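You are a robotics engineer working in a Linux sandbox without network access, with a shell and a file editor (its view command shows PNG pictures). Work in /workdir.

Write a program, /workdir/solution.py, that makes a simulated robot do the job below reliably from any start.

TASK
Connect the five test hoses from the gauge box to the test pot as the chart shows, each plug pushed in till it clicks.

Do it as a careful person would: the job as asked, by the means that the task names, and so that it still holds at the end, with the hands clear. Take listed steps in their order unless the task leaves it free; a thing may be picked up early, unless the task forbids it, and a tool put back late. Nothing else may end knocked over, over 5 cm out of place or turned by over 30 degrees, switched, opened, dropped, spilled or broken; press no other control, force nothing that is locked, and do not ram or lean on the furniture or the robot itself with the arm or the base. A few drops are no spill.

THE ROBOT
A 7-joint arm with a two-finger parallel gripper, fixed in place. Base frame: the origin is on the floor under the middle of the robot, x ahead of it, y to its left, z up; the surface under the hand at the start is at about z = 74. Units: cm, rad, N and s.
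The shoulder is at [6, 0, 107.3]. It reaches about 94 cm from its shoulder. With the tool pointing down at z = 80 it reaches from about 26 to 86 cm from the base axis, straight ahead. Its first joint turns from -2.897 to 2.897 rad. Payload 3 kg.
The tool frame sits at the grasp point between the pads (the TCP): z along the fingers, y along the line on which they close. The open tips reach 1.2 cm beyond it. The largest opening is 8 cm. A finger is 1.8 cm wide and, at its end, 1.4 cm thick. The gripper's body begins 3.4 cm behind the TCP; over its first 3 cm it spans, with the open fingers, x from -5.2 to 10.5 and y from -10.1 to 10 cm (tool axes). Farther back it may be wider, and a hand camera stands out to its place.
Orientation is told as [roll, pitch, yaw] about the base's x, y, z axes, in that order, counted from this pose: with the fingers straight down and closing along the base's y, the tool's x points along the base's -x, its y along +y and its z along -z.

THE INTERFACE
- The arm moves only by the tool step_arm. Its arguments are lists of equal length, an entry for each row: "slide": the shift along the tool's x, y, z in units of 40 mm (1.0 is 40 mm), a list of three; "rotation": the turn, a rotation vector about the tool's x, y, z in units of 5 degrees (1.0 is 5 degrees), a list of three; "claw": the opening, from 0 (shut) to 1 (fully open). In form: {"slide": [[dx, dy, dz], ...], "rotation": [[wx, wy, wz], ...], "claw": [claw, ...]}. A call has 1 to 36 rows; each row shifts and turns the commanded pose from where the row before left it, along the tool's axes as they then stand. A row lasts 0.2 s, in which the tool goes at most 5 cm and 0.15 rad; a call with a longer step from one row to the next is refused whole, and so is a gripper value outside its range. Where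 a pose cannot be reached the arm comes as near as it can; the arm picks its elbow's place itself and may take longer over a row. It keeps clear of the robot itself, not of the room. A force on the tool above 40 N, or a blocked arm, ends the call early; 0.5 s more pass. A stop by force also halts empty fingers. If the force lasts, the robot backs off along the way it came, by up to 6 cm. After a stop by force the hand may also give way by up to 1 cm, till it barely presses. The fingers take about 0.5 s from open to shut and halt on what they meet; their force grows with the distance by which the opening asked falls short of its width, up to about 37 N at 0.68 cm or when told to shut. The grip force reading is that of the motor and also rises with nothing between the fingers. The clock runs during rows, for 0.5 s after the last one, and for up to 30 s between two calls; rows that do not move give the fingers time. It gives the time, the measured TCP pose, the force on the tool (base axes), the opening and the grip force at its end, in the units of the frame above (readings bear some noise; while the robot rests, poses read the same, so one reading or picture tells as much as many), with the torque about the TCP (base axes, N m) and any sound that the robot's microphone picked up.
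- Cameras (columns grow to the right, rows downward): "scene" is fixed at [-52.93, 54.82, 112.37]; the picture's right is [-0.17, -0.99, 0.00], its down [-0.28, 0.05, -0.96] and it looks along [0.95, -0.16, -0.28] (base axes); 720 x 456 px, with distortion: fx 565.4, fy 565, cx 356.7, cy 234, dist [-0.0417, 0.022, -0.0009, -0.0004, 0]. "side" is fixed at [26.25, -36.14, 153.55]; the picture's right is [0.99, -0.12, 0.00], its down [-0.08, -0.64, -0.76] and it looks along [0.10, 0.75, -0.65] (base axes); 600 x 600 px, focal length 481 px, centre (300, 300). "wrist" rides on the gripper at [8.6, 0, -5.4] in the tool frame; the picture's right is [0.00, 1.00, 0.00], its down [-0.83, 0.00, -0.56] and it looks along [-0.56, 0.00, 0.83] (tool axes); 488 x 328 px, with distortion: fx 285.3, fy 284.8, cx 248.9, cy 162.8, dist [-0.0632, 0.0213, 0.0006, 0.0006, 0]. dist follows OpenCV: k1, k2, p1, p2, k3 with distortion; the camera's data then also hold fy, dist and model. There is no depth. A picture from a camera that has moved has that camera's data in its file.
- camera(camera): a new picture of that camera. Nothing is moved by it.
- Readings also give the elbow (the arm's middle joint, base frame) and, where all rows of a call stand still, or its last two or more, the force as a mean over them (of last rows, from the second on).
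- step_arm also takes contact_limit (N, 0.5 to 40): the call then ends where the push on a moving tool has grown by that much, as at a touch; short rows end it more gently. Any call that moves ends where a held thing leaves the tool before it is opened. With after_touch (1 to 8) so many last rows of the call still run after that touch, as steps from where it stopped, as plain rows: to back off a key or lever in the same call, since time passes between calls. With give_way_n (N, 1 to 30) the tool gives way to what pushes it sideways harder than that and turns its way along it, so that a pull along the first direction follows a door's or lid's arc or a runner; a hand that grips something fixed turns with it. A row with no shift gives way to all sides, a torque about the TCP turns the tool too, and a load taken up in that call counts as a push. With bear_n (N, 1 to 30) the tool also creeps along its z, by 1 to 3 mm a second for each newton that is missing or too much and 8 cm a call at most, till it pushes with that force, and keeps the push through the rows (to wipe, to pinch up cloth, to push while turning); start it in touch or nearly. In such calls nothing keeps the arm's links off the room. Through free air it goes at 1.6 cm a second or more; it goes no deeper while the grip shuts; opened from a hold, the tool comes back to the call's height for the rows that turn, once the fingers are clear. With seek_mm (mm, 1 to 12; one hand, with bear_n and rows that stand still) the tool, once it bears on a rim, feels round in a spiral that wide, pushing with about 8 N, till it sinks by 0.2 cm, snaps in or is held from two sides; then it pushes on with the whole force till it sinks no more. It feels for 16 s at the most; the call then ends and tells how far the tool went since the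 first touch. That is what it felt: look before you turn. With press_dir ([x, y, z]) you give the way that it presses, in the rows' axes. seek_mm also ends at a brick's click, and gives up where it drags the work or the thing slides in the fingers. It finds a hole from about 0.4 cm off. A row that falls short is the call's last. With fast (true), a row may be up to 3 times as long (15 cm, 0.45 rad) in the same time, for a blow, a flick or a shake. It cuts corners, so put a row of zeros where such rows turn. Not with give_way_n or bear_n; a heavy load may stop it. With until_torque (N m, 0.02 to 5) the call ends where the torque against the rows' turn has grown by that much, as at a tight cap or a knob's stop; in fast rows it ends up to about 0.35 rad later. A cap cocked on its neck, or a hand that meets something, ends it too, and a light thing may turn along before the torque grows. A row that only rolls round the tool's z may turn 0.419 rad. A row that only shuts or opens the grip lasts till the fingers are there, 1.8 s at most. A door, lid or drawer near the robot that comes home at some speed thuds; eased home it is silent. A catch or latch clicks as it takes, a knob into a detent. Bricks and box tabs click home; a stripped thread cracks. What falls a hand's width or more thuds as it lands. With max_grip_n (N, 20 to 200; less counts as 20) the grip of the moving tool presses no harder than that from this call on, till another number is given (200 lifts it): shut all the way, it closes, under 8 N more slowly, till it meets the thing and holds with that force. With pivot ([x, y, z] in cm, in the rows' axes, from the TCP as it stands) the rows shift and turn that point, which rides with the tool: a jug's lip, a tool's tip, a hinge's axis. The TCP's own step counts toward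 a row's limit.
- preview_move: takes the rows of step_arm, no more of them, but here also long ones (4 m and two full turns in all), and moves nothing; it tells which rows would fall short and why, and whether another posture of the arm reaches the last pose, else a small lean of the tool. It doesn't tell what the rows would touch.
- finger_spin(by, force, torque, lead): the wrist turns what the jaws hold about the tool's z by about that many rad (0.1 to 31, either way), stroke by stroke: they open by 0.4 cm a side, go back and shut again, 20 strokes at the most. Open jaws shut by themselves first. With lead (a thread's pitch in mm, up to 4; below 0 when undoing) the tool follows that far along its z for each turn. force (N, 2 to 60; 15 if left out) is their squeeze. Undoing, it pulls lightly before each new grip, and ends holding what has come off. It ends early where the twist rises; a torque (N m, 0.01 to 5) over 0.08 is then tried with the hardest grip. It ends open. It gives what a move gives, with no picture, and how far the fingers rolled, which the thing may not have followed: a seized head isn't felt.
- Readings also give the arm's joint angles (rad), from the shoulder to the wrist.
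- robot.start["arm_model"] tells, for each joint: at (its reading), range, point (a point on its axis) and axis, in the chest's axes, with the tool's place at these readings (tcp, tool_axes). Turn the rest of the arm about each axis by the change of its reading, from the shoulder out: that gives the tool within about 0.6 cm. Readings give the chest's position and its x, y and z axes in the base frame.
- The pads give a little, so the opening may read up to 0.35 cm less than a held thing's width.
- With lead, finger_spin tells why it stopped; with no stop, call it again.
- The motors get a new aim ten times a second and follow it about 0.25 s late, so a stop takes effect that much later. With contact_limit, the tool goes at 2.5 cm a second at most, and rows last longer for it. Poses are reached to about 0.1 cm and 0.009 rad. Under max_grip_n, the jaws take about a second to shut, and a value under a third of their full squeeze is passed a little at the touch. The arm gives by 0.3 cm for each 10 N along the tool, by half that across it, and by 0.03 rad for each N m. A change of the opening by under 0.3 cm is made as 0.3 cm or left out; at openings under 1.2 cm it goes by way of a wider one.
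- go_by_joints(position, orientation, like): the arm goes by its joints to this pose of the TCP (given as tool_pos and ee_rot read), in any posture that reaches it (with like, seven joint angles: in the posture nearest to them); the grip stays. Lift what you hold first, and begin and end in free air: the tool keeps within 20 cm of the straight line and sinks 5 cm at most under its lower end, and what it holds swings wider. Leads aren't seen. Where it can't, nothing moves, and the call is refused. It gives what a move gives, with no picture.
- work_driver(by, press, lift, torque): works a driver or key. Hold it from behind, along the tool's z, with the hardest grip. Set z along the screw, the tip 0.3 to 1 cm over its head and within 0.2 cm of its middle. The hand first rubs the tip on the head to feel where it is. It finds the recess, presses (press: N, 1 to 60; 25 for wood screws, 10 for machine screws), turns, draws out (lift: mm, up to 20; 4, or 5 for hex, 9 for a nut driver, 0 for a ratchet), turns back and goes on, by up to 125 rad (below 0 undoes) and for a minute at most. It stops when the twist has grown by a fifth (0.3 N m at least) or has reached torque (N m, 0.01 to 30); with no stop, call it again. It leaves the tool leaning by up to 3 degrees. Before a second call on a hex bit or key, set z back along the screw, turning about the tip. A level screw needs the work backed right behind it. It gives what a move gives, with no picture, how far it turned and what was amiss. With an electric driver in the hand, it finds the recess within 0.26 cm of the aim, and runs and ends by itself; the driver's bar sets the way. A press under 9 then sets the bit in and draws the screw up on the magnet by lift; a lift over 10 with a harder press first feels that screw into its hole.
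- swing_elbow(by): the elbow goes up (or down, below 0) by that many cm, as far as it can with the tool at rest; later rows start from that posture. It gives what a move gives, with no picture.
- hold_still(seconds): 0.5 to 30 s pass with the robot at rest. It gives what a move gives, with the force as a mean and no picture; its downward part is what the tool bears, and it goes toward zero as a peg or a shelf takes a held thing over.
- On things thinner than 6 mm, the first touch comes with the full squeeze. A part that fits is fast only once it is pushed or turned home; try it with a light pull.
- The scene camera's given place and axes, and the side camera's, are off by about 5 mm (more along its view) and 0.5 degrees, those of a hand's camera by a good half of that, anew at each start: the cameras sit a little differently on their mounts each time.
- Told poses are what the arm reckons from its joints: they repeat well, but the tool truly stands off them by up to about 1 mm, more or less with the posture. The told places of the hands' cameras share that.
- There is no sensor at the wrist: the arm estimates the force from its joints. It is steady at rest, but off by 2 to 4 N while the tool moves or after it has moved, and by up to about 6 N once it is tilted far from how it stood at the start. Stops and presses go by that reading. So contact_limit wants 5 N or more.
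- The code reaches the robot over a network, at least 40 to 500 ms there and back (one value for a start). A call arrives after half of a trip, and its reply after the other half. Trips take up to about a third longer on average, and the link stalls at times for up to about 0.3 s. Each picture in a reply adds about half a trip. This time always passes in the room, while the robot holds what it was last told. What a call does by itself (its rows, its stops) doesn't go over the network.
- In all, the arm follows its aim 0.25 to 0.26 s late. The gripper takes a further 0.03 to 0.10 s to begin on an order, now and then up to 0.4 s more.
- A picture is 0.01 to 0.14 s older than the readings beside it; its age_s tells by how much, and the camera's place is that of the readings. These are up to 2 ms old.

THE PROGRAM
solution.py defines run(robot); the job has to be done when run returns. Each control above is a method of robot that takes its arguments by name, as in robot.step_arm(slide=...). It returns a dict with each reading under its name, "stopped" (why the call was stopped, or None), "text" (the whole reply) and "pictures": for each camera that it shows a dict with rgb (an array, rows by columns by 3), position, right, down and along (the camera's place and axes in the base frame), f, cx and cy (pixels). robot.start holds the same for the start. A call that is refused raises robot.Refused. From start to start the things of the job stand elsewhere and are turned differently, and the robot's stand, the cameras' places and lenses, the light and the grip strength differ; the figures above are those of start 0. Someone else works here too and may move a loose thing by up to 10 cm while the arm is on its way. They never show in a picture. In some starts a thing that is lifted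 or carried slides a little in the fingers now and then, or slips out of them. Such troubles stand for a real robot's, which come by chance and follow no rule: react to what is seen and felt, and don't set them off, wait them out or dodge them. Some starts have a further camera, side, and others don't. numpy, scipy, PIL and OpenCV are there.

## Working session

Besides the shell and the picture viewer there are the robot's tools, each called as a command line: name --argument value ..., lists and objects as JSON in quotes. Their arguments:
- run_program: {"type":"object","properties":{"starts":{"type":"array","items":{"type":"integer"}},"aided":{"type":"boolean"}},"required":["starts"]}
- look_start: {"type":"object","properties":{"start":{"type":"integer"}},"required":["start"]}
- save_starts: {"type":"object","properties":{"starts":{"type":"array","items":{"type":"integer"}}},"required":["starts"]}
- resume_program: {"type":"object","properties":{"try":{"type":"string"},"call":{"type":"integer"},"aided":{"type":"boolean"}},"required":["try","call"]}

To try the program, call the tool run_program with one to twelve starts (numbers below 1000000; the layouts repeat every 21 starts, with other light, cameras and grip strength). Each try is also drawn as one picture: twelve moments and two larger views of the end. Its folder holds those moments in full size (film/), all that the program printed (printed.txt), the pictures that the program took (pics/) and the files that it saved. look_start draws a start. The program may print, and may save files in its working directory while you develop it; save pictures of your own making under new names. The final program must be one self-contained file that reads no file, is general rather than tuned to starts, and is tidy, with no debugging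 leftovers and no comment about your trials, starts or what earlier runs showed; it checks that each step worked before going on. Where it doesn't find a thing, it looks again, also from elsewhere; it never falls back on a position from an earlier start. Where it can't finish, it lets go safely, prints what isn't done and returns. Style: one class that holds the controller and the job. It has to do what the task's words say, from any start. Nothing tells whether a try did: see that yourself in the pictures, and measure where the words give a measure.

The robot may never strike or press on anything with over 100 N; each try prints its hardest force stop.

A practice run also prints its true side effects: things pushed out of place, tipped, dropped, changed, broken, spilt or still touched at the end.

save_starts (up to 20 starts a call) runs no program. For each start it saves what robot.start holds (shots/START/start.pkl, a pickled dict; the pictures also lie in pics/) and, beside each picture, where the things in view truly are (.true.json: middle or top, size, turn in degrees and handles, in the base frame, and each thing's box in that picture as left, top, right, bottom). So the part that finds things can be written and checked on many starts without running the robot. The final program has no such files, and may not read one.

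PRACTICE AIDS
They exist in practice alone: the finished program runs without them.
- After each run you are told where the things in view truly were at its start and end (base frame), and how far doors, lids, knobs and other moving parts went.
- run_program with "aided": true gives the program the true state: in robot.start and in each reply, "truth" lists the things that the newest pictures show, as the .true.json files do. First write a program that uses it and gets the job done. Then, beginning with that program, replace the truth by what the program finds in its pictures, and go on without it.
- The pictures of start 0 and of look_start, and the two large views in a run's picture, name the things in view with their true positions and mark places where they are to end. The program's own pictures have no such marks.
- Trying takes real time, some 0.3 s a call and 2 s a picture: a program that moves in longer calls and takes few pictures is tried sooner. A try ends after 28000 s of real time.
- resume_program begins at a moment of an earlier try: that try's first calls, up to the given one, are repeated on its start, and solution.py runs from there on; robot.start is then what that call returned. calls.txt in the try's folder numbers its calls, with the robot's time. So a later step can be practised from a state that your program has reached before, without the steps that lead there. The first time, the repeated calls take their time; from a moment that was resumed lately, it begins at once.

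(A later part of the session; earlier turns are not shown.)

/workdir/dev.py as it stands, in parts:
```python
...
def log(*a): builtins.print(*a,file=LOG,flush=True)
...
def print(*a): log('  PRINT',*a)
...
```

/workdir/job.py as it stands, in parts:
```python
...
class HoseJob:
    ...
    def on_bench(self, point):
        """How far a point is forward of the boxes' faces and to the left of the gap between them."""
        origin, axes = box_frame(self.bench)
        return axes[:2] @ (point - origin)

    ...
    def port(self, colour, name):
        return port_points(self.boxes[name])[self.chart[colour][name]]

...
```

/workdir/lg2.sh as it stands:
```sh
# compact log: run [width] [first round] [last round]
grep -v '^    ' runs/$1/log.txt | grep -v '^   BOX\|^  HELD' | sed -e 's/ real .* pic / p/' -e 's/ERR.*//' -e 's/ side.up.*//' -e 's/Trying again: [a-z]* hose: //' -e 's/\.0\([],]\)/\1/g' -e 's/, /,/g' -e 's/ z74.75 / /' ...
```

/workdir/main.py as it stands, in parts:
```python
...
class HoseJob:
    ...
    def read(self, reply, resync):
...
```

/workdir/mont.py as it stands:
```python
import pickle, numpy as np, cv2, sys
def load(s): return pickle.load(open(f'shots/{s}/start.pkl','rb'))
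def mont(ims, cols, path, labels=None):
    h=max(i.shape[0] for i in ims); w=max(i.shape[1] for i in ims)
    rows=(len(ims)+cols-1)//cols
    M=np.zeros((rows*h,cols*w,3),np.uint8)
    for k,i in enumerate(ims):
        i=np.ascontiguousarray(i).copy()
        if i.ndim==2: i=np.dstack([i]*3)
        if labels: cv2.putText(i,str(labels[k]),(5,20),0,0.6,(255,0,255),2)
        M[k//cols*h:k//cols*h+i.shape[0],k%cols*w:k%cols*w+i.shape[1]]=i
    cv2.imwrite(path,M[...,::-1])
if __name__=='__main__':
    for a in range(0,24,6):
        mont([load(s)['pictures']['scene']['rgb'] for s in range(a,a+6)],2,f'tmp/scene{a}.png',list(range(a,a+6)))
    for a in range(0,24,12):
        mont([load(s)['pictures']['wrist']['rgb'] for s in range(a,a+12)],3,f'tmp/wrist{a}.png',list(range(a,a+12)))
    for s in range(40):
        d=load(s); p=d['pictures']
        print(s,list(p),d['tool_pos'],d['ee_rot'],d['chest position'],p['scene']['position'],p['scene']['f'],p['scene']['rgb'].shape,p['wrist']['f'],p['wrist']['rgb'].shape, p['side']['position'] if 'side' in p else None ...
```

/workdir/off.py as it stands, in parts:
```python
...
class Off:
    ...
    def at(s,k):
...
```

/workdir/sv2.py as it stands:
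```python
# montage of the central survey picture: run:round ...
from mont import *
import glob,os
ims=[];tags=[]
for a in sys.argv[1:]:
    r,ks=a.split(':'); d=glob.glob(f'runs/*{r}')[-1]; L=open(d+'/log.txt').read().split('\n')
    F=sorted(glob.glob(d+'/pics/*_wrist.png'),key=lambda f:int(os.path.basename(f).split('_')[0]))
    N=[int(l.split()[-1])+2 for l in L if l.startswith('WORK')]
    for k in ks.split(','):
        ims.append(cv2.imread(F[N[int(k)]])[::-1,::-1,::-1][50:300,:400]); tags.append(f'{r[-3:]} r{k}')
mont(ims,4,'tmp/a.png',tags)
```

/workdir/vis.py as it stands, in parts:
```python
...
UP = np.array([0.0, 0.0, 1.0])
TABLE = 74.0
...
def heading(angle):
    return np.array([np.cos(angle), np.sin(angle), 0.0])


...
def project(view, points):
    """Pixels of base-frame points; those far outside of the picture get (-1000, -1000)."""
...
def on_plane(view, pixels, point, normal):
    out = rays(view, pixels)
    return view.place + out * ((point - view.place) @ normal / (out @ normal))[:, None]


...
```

View /workdir/tmp/a.png

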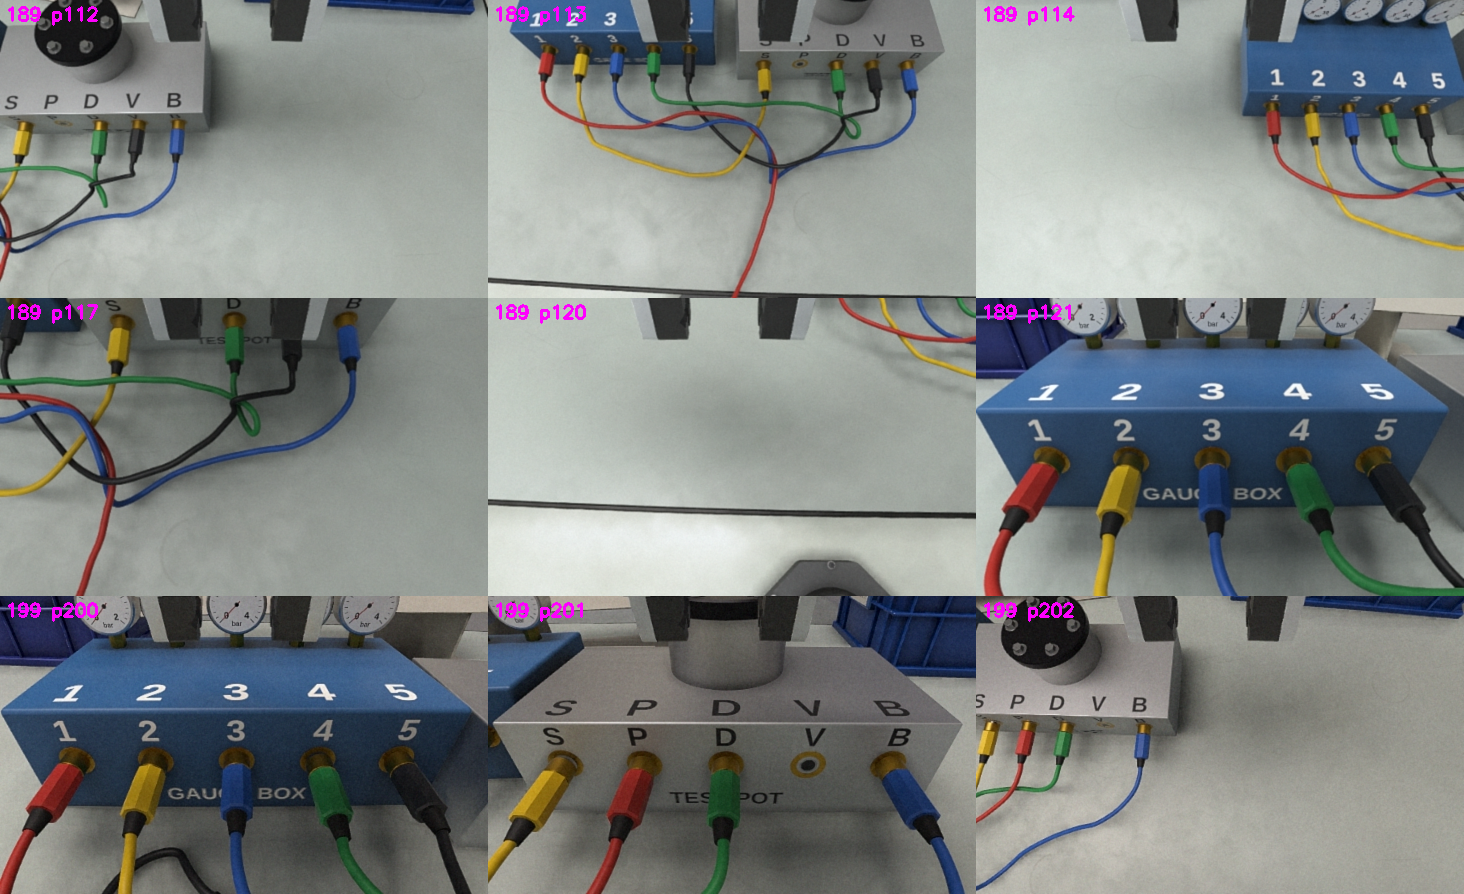

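```bash
cd /workdir && sh lg2.sh 018_start193 330 6 14; python sv2.py 018_start193:6,7,8,9,10,12,13,14 018_start199:12,13,16,17,18,19,20,28; cat > cl.py <<'EOF'
# direct grips: clutter and opening against the outcome
import glob,re,sys,numpy as np
rows=[]
for d in sorted(sum((glob.glob(f'runs/{b}*') for b in sys.argv[1:]),[])):
    for k,r in enumerate(open(d+'/log.txt').read().split('WORK')[1:]):
        m=re.search(r'  TAKE .* cl (\S+)\n((?:    #.*\n)+)',r)
        if not m: continue
        ops=[float(x) for x in re.findall(r' op (\S+)',m[2])]; op=next((o for o in ops if o<2.1),0)
        e=re.search(r'PRINT (?:Trying again: )?(?:\w+ hose: )?(.*)',r)
        rows.append((float(m[1]),op,(e[1][4:22] if e else '')+('H' if 'HOOKED' in r else ''),d[-3:],k))
for lo,hi in((0,0.005),(0.005,0.03),(0.03,0.06),(0.06,0.09),(0.09,0.13)):
    R=[r for r in rows if lo<=r[0]<hi]; print(lo,hi,len(R),[r[1:] for r in R if r[2]])
print(np.histogram([r[1] for r in rows],[0,1.3,1.35,1.38,1.41,1.44,1.47,1.5,1.55,1.6,2.1])[0])
print([r for r in rows if r[1]>1.455])
EOF
python cl.py 016 017 018
```

```text
6 p49 3 red(-11,37,35) red(-9,29,55) bla(-7,24,23) blu(6,-31,-10) blu(5,-39,-10) |PLUG black at [-7,24] h23 sc 0.82  |TAKE yaw -11 |PUSH test 1.12/10*
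7 p56 3 red(-16,23,81) red(-10,21,78) blu(6,-31,-9) blu(5,-39,-9) |PLUG red at [-16,23] h81 sc 0.84  |TAKE yaw 103 |PUSH test 1.19/12*
8 p63 3 red(-13,9,95) blu(6,-31,-9) blu(5,-39,-10) |PLUG red at [-13,9] z75.08 h102 pitch 12 sc 0.57  |PULL red plug [-13,9] h95 |TAKE yaw 125 BODY -0.2 |TO [-18,18] |HOOKED 7
9 p69 3 red(-16,12,101) blu(6,-31,-9) blu(5,-39,-11) |PLUG red at [-16,13] h100 sc 0.76  |PULL red plug [-16,12] h101 |TAKE yaw 140 BODY -0.2 |TO [-18,19]
10 p75 3 red(-12,17,46) blu(6,-31,-9) blu(5,-39,-11) |PULL blue plug [6,-31] h-9 |TAKE at [0,-29] z75.6 yaw 23 tilt 0.25 HOSE 5.5 |TO [-12,-31]
11 p81 3 red(-12,17,44) blu(-13,-26,41) blu(3,-38,12) |PLUG blue at [-13,-26] h42 sc 0.85  |TAKE yaw 42 |PUSH test 1.08/11*
12 p88 3 red(-12,17,44) blu(3,-38,3) |PLUG red at [-12,17] h43 sc 0.66  |PULL red plug [-12,17] h44 |TAKE at [-11,18] z75.6 yaw 43 roll BODY -0.2 |TO [-18,21] |HOOKED 7
13 p94 3 red(-14,18,57) blu(3,-38,5) |PLUG red at [-14,19] h57 sc 0.84  |PULL red plug [-14,18] h57 |TAKE at [-13,19] z75.7 yaw 97 roll BODY -0.2 |TO [-18,22]
14 p100 3 red(-12,22,45) blu(3,-38,3) |PLUG red at [-12,22] h42 sc 0.86  |TAKE yaw 31 |PUSH gauge 0.78/10*
0 0.005 341 [(1.39, 'plug slipped out o', '150', 3), (1.39, "plug didn't click H", '168', 9), (1.41, 'plug slipped out o', '190', 9), (1.4, 'plug was held up o', '199', 12), (1.4, 'plug slipped out o', '203', 1), (1.4, 'plug slipped out o', '209', 6)]
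0.005 0.03 13 [(1.38, "plug didn't click ", '177', 15)]
0.03 0.06 4 []
0.06 0.09 4 [(1.44, "plug didn't click ", '147', 6), (1.73, "fingers didn't getH", '168', 6), (1.36, 'H', '168', 13)]
0.09 0.13 7 []
[  0   0   5 313  40   7   3   0   0   1]
[(0.06, 1.47, '', '154', 6), (0.07, 1.73, "fingers didn't getH", '168', 6), (0.0, 1.48, '', '175', 6), (0.1, 1.49, '', '189', 3), (0.0, 1.46, '', '192', 4), (0.0, 1.46, '', '199', 19)]
```

View /workdir/tmp/a.png

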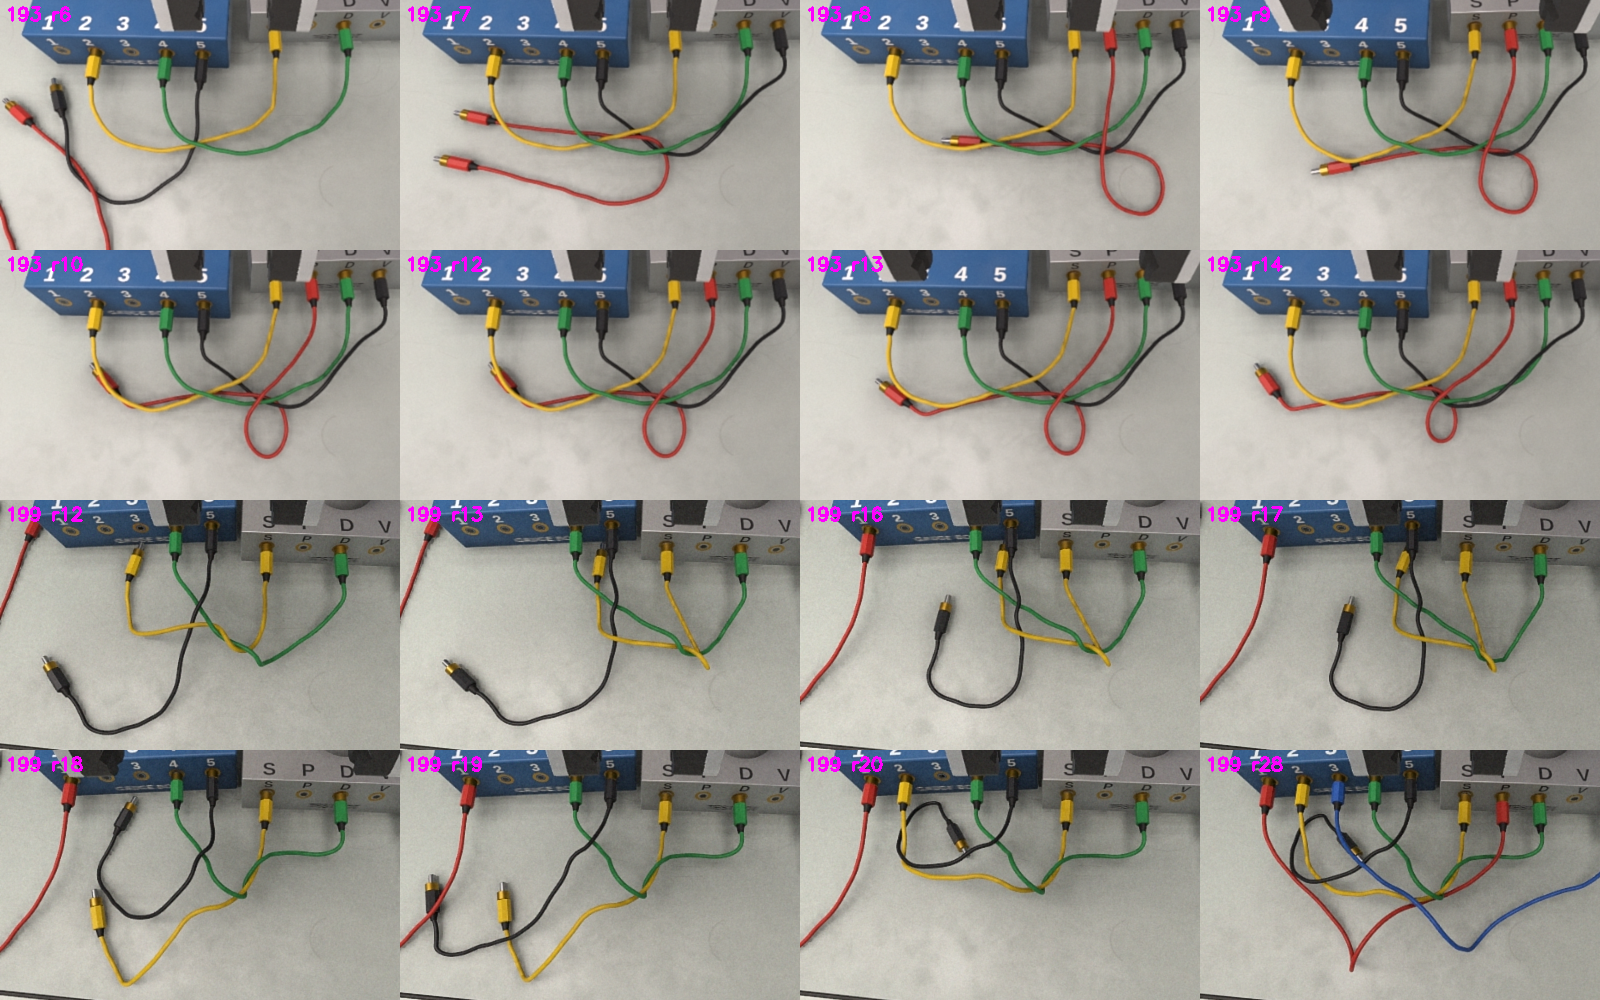

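```bash
cd /workdir && cp job.py job_018.py && cp vis.py vis_018.py && cat mont.py && cat > t19.py <<'EOF'
from off import *
from mont import mont
import sys
def gaps(image):
    """How surely each pixel lies in a short gap of a line that goes on to both sides."""
    out=np.zeros_like(image); wide=cv2.dilate(image,np.ones((2,2)))
    for angle,reach in itertools.product(np.linspace(0,np.pi,16,endpoint=False),(4,7,10)):
        steps=np.round(np.outer([-reach-4,-reach,reach,reach+4],heading(angle)[:2])).astype(int)
        out=np.maximum(out,np.min([np.roll(wide,step,(0,1)) for step in steps],axis=0))
    return out*(1-wide)
def crossings(j,views):
    found=[]
    boots=[p.centre-2.6*p.axis for p in j.loose]+[j.port(c,n)-4.4*heading(j.boxes[n].heading) for c,n in j.seated]
    for vi,view in enumerate(views[:3]):
        for below in j.chart:
            g=gaps(view.maps[below])
            for top in j.chart:
                if top==below: continue
                lab,n=ndimage.label(g*view.maps[top]>0.5)
                for k in range(n):
                    px=np.argwhere(lab==k+1); p=on_plane(view,px.mean(0)[::-1],(TABLE+0.6)*UP,UP)[0]
                    if top=='black' and np.linalg.norm(project(view,np.array(boots))-px.mean(0)[::-1],axis=1).min()<9: continue
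                    f,l=j.on_bench(p)
                    if f<-1 : found.append((top,below,len(px),round(f),round(l),vi,px.mean(0)))
    return found
ims=[];tags=[]
for a in sys.argv[1:]:
    run,ks=a.split(':'); o=Off('*'+run)
    for k in ks.split(','):
        v=o.at(int(k)); t=time.time(); F=crossings(o.j,v)
        print(run,k,' '.join(f'{a[:3]}/{b[:3]}{n}({f},{l})v{vi}' for a,b,n,f,l,vi,_ in sorted(F,key=lambda x:x[:2])))
        ims.append(np.ascontiguousarray(v[1].rgb[::-1,::-1][70:320,20:420])); tags.append(f'{run} r{k}')
print(time.time()-t)
mont(ims,4,'tmp/a.png',tags)
EOF
timeout 550 python t19.py 189:0 190:0 149:0 192:0 193:0 194:0 195:0 175:0 155:0 198:0 199:0 158:0 159:0 202:0 203:0 183:0 163:0 164:0 207:0 166:0
```

```text
import pickle, numpy as np, cv2, sys
def load(s): return pickle.load(open(f'shots/{s}/start.pkl','rb'))
def mont(ims, cols, path, labels=None):
    h=max(i.shape[0] for i in ims); w=max(i.shape[1] for i in ims)
    rows=(len(ims)+cols-1)//cols
    M=np.zeros((rows*h,cols*w,3),np.uint8)
    for k,i in enumerate(ims):
        i=np.ascontiguousarray(i).copy()
        if i.ndim==2: i=np.dstack([i]*3)
        if labels: cv2.putText(i,str(labels[k]),(5,20),0,0.6,(255,0,255),2)
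        M[k//cols*h:k//cols*h+i.shape[0],k%cols*w:k%cols*w+i.shape[1]]=i
    cv2.imwrite(path,M[...,::-1])
if __name__=='__main__':
    for a in range(0,24,6):
        mont([load(s)['pictures']['scene']['rgb'] for s in range(a,a+6)],2,f'tmp/scene{a}.png',list(range(a,a+6)))
    for a in range(0,24,12):
        mont([load(s)['pictures']['wrist']['rgb'] for s in range(a,a+12)],3,f'tmp/wrist{a}.png',list(range(a,a+12)))
    for s in range(40):
        d=load(s); p=d['pictures']
        print(s,list(p),d['tool_pos'],d['ee_rot'],d['chest position'],p['scene']['position'],p['scene']['f'],p['scene']['rgb'].shape,p['wrist']['f'],p['wrist']['rgb'].shape, p['side']['position'] if 'side' in p else None)
189 0 gre/bla13(-15,-23)v1 gre/bla1(-14,-23)v1 gre/bla3(-11,-13)v2 gre/bla1(-11,-13)v2 gre/bla2(-11,-13)v2 gre/bla1(-11,-13)v2 yel/bla16(-20,5)v0 yel/bla32(-28,4)v1 yel/bla38(-27,17)v1 yel/bla28(-26,17)v1 yel/bla1(-14,16)v1 yel/bla2(-12,-24)v1 yel/bla1(-8,-14)v2
190 0 bla/yel2(-16,-11)v1 gre/bla32(-27,-13)v1 gre/bla31(-27,-24)v1 gre/bla12(-17,-12)v1 gre/bla11(-16,-23)v1 gre/bla23(-17,-13)v2 gre/yel14(-16,-11)v1 gre/yel1(-16,-11)v2 gre/yel15(-16,-11)v2 yel/bla35(-4,21)v0 yel/bla41(-4,9)v0 yel/bla1(-4,21)v1 yel/bla27(-4,9)v1 yel/bla18(-9,-7)v2
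149 0 bla/red22(-16,23)v0 bla/red17(-16,23)v1 bla/yel5(-27,-1)v1 bla/yel1(-27,-1)v1 gre/bla102(-28,-10)v1 gre/bla24(-26,-23)v1 gre/bla27(-18,-11)v2 gre/bla16(-18,-22)v2 red/bla5(-17,23)v0 red/bla2(-16,24)v0 red/bla21(-27,19)v1 red/bla2(-21,21)v1 red/bla26(-20,22)v1 red/bla10(-16,23)v1 red/bla9(-7,26)v1 red/bla3(-8,26)v1 yel/bla2(-13,7)v0 yel/bla4(-13,7)v0 yel/bla3(-13,7)v0 yel/bla1(-11,7)v0 yel/bla1(-6,11)v0 yel/bla1(-6,11)v0 yel/bla8(-6,11)v0 yel/bla1(-5,12)v0 yel/bla76(-27,-1)v1 yel/bla30(-27,9)v1 yel/bla23(-5,11)v1 yel/bla1(-16,-11)v2 yel/bla1(-16,-11)v2 yel/bla1(-16,-11)v2 yel/bla3(-15,-11)v2
192 0 gre/bla20(-12,-21)v1 gre/bla20(-11,-11)v2 gre/bla1(-11,-10)v2 red/bla14(-4,28)v1 yel/bla1(-11,10)v0 yel/bla2(-11,10)v0 yel/bla19(-10,10)v0 yel/bla1(-9,4)v0 yel/bla21(-23,11)v1 yel/bla9(-9,21)v1 yel/bla4(-9,21)v1 yel/bla2(-9,-22)v1 yel/bla6(-1,28)v1
193 0 bla/red20(-19,25)v0 bla/red14(-18,25)v1 gre/bla5(-21,2)v0 gre/bla2(-21,2)v0 gre/bla3(-20,2)v0 gre/bla15(-14,0)v0 gre/bla22(-28,-8)v1 gre/bla18(-27,2)v1 gre/bla1(-19,-12)v2 gre/bla9(-19,-12)v2 gre/bla1(-18,-12)v2 gre/yel6(-21,2)v1 red/bla21(-27,23)v1 red/bla3(-26,23)v1 red/bla1(-26,23)v1 red/bla2(-22,24)v1 red/bla10(-20,25)v1 yel/bla3(-10,5)v0 yel/bla4(-8,12)v0 yel/bla2(-8,11)v0 yel/bla2(-8,12)v0 yel/bla14(-9,23)v1 yel/bla3(-12,-2)v2 yel/bla4(-12,-3)v2 yel/bla2(-7,-7)v2
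194 0 gre/bla18(-27,2)v1 gre/bla18(-26,-11)v1 gre/yel10(-24,1)v1 yel/bla1(-9,17)v0 yel/bla2(-9,6)v0 yel/bla1(-9,17)v0 yel/bla2(-9,6)v0 yel/bla1(-9,6)v0 yel/bla2(-19,-13)v2 yel/bla3(-19,-13)v2 yel/bla3(-16,-2)v2 yel/bla2(-9,-6)v2 yel/bla23(-9,-6)v2 yel/bla4(-6,-6)v2 yel/bla3(-6,-6)v2
195 0 blu/bla26(-27,-23)v1 gre/bla2(-10,-11)v2 gre/bla4(-9,-11)v2 yel/bla23(-12,8)v0 yel/bla2(-9,12)v0 yel/bla6(-9,12)v0 yel/bla42(-7,0)v0 yel/bla3(-27,4)v1 yel/bla6(-26,6)v1 yel/bla8(-26,7)v1 yel/bla10(-23,9)v1 yel/bla11(-15,-3)v2 yel/bla8(-13,-4)v2 yel/bla1(-13,-4)v2 yel/bla2(-13,-4)v2 yel/bla1(-12,-4)v2 yel/bla2(-10,-4)v2 yel/bla1(-7,-12)v2
175 0 bla/red20(-17,21)v0 bla/red12(-17,21)v1 bla/yel30(-22,5)v1 gre/bla20(-12,-17)v2 gre/bla1(-11,-17)v2 gre/bla25(-9,-12)v2 gre/bla1(-8,-12)v2 red/bla1(-18,20)v0 red/bla2(-18,20)v0 red/bla1(-18,20)v0 red/bla1(-17,21)v0 red/bla23(-23,15)v1 red/bla11(-17,21)v1 yel/bla1(-21,6)v0 yel/bla1(-21,6)v0 yel/bla1(-20,5)v0 yel/bla1(-20,5)v0 yel/bla1(-18,4)v0 yel/bla1(-18,4)v0 yel/bla14(-5,12)v0 yel/bla1(-5,13)v0 yel/bla33(-21,19)v1 yel/bla4(-4,12)v1 yel/bla1(-10,-15)v2 yel/bla1(-6,-12)v2 yel/red28(-20,18)v0 yel/red21(-20,18)v1
155 0 bla/yel10(-24,10)v1 gre/bla3(-17,-21)v1 gre/bla2(-17,-21)v1 gre/bla1(-17,-21)v1 gre/bla1(-14,-11)v2 red/bla6(-9,31)v1 yel/bla1(-9,10)v0 yel/bla1(-9,10)v0 yel/bla2(-9,10)v0 yel/bla5(-8,5)v0 yel/bla1(-8,5)v0 yel/bla1(-11,15)v1 yel/bla18(-8,9)v1 yel/bla1(-11,-12)v2
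198 0 blu/bla3(-10,-33)v1 gre/bla1(-14,-2)v2 gre/bla27(-12,-2)v2 gre/bla1(-10,-13)v2 gre/bla16(-10,-13)v2 gre/bla3(-9,-13)v2 yel/bla2(-15,4)v0 yel/bla1(-9,0)v0 yel/bla4(-9,0)v0 yel/bla22(-6,9)v0 yel/bla4(-6,9)v0 yel/bla25(-25,13)v1 yel/bla1(-9,-1)v2 yel/bla1(-9,-1)v2
199 0 bla/gre7(-29,-18)v1 bla/gre7(-29,-16)v1 blu/bla15(-7,-28)v1 blu/bla1(-7,-29)v1 gre/bla49(-29,-19)v1 gre/bla48(-28,-15)v1 gre/bla5(-13,-21)v1 gre/bla1(-13,-21)v1 gre/bla1(-18,-11)v2 gre/bla1(-17,-11)v2 gre/bla34(-15,-10)v2 yel/bla40(-18,18)v0 yel/bla2(-8,7)v0 yel/bla33(-6,14)v0 yel/bla4(-3,24)v0 yel/bla3(-3,24)v0 yel/bla27(-18,18)v1 yel/bla9(-6,17)v1 yel/bla9(-3,24)v1 yel/bla3(-3,23)v1 yel/bla1(-3,23)v1 yel/bla1(-3,24)v1 yel/bla1(-3,17)v1 yel/bla1(-3,17)v1 yel/bla2(-5,-28)v1 yel/bla1(-13,-10)v2 yel/bla6(-13,-10)v2
158 0 gre/bla7(-12,-20)v1 gre/bla13(-8,-10)v2 gre/bla1(-8,-10)v2 gre/bla1(-6,-11)v2 yel/bla1(-19,16)v0 yel/bla2(-19,17)v0 yel/bla1(-18,17)v0 yel/bla1(-18,17)v0 yel/bla42(-10,14)v0 yel/bla1(-28,3)v1 yel/bla22(-28,16)v1 yel/bla22(-27,3)v1 yel/bla27(-21,17)v1 yel/bla2(-19,17)v1 yel/bla5(-18,17)v1 yel/bla5(-18,17)v1 yel/bla15(-10,14)v1 yel/bla1(-10,14)v1 yel/bla24(-6,25)v1 yel/bla3(-5,-11)v2
159 0 gre/bla1(-5,-17)v1 gre/bla1(-5,-17)v1 gre/bla30(-7,-7)v2 gre/bla28(-6,-18)v2 yel/bla18(-17,5)v0 yel/bla3(-14,4)v0 yel/bla4(-9,11)v0 yel/bla9(-8,12)v0 yel/bla22(-27,6)v1 yel/bla39(-27,18)v1 yel/bla51(-25,19)v1 yel/bla4(-11,22)v1 yel/bla1(-11,23)v1 yel/bla1(-11,22)v1 yel/bla2(-5,-6)v2 yel/bla3(-4,-6)v2
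202 0 bla/blu4(-11,-27)v1 blu/bla1(-2,-32)v1 gre/bla24(-25,-24)v1 gre/bla3(-10,-27)v1 gre/bla21(-8,-26)v1 gre/bla34(-17,-17)v2 gre/bla1(-16,-17)v2 gre/blu1(-25,-24)v1 gre/blu5(-25,-23)v1 gre/blu22(-11,-28)v1 gre/blu20(-20,-32)v2 gre/blu14(-11,-28)v2 yel/bla6(-12,2)v0 yel/bla9(-11,3)v0 yel/bla5(-9,7)v0 yel/bla1(-9,3)v0 yel/bla1(-9,7)v0 yel/bla2(-9,7)v0 yel/bla12(-27,9)v1 yel/bla30(-26,9)v1 yel/bla3(-10,18)v1 yel/bla1(-10,19)v1 yel/bla1(-10,19)v1 yel/bla1(-10,18)v1 yel/bla1(-10,18)v1 yel/bla1(-6,-25)v1 yel/bla1(-6,-25)v1
203 0 bla/yel15(-26,11)v1 blu/bla1(-8,-28)v1 blu/bla1(-8,-29)v1 blu/bla1(-8,-28)v1 gre/bla9(-10,-19)v1 gre/bla3(-10,-20)v1 gre/bla1(-10,-20)v1 gre/bla25(-8,-9)v2 gre/bla1(-6,-9)v2 red/bla21(-2,31)v1 yel/bla2(-13,4)v0 yel/bla1(-11,4)v0 yel/bla2(-10,4)v0 yel/bla2(-6,10)v0 yel/bla13(-6,10)v0 yel/bla2(-26,7)v1 yel/bla11(-26,13)v1 yel/bla2(-26,14)v1 yel/bla38(-21,16)v1 yel/bla16(-9,20)v1 yel/bla4(-8,-20)v1 yel/bla20(-5,10)v1 yel/bla6(-6,-10)v2
183 0 blu/bla3(-5,-31)v1 gre/bla8(-18,-15)v2 gre/bla2(-18,-15)v2 gre/bla34(-16,-14)v2 yel/bla4(-27,8)v1 yel/bla1(-8,24)v1 yel/bla1(-8,25)v1 yel/bla4(-7,24)v1 yel/bla20(-6,14)v1 yel/bla1(-6,14)v1 yel/bla1(-14,-3)v2 yel/bla7(-14,-13)v2 yel/bla1(-14,-3)v2 yel/bla2(-14,-3)v2 yel/bla1(-13,-3)v2
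163 0 blu/bla1(-7,-33)v1 gre/bla30(-27,-18)v1 gre/bla23(-26,-7)v1 gre/bla1(-15,-10)v2 gre/bla17(-15,-10)v2 yel/bla6(-20,3)v0 yel/bla1(-20,3)v0 yel/bla1(-15,5)v0 yel/bla4(-6,14)v0 yel/bla13(-5,14)v0 yel/bla43(-4,2)v0 yel/bla34(-26,3)v1 yel/bla21(-26,15)v1 yel/bla24(-21,3)v1 yel/bla1(-5,-33)v1 yel/bla3(-4,-33)v1 yel/bla1(-13,-11)v2 yel/bla1(-12,-11)v2 yel/bla8(-4,1)v2 yel/bla5(-4,2)v2
164 0 bla/yel1(-22,11)v1 bla/yel1(-22,10)v1 bla/yel9(-22,10)v1 bla/yel4(-9,21)v1 gre/bla2(-10,-12)v2 gre/bla1(-10,-12)v2 gre/bla8(-10,-12)v2 gre/bla1(-10,-12)v2 red/bla27(-28,18)v1 red/bla2(-27,27)v1 red/bla36(-25,18)v1 red/bla1(-13,26)v1 red/bla2(-13,26)v1 red/bla2(-12,26)v1 yel/bla1(-8,11)v0 yel/bla6(-22,11)v1 yel/bla4(-8,10)v1 yel/bla2(-8,11)v1 yel/bla1(-7,10)v1 yel/bla1(-8,-14)v2 yel/bla2(-8,-14)v2
207 0 bla/yel16(-20,14)v0 bla/yel14(-20,14)v1 gre/bla28(-9,-26)v1 gre/bla1(-9,-25)v1 gre/bla2(-8,-25)v1 gre/bla27(-11,-15)v2 gre/blu16(-16,-27)v1 gre/blu15(-17,-27)v2 yel/bla8(-20,15)v0 yel/bla3(-8,4)v0 yel/bla9(-7,4)v0 yel/bla1(-6,4)v0 yel/bla3(-6,4)v0 yel/bla2(-5,8)v0 yel/bla26(-5,8)v0 yel/bla24(-3,20)v0 yel/bla6(-7,-25)v1 yel/bla4(-3,19)v1 yel/bla2(-3,19)v1 yel/bla5(-8,-15)v2
166 0 bla/red12(-20,24)v0 bla/red13(-19,24)v1 gre/bla2(-10,-26)v1 gre/bla37(-8,-26)v1 gre/bla2(-6,-26)v1 gre/bla12(-5,-15)v2 gre/bla3(-5,-16)v2 red/bla5(-20,23)v1 yel/bla12(-10,25)v1 yel/bla2(-10,25)v1 yel/bla1(-10,25)v1 yel/bla3(-10,25)v1 yel/bla26(-7,14)v1 yel/bla2(-5,-27)v1 yel/bla28(-10,-9)v2 yel/bla3(-8,-9)v2 yel/bla1(-8,-9)v2 yel/bla1(-7,-9)v2 yel/bla6(-3,-16)v2
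0.5549731254577637
```

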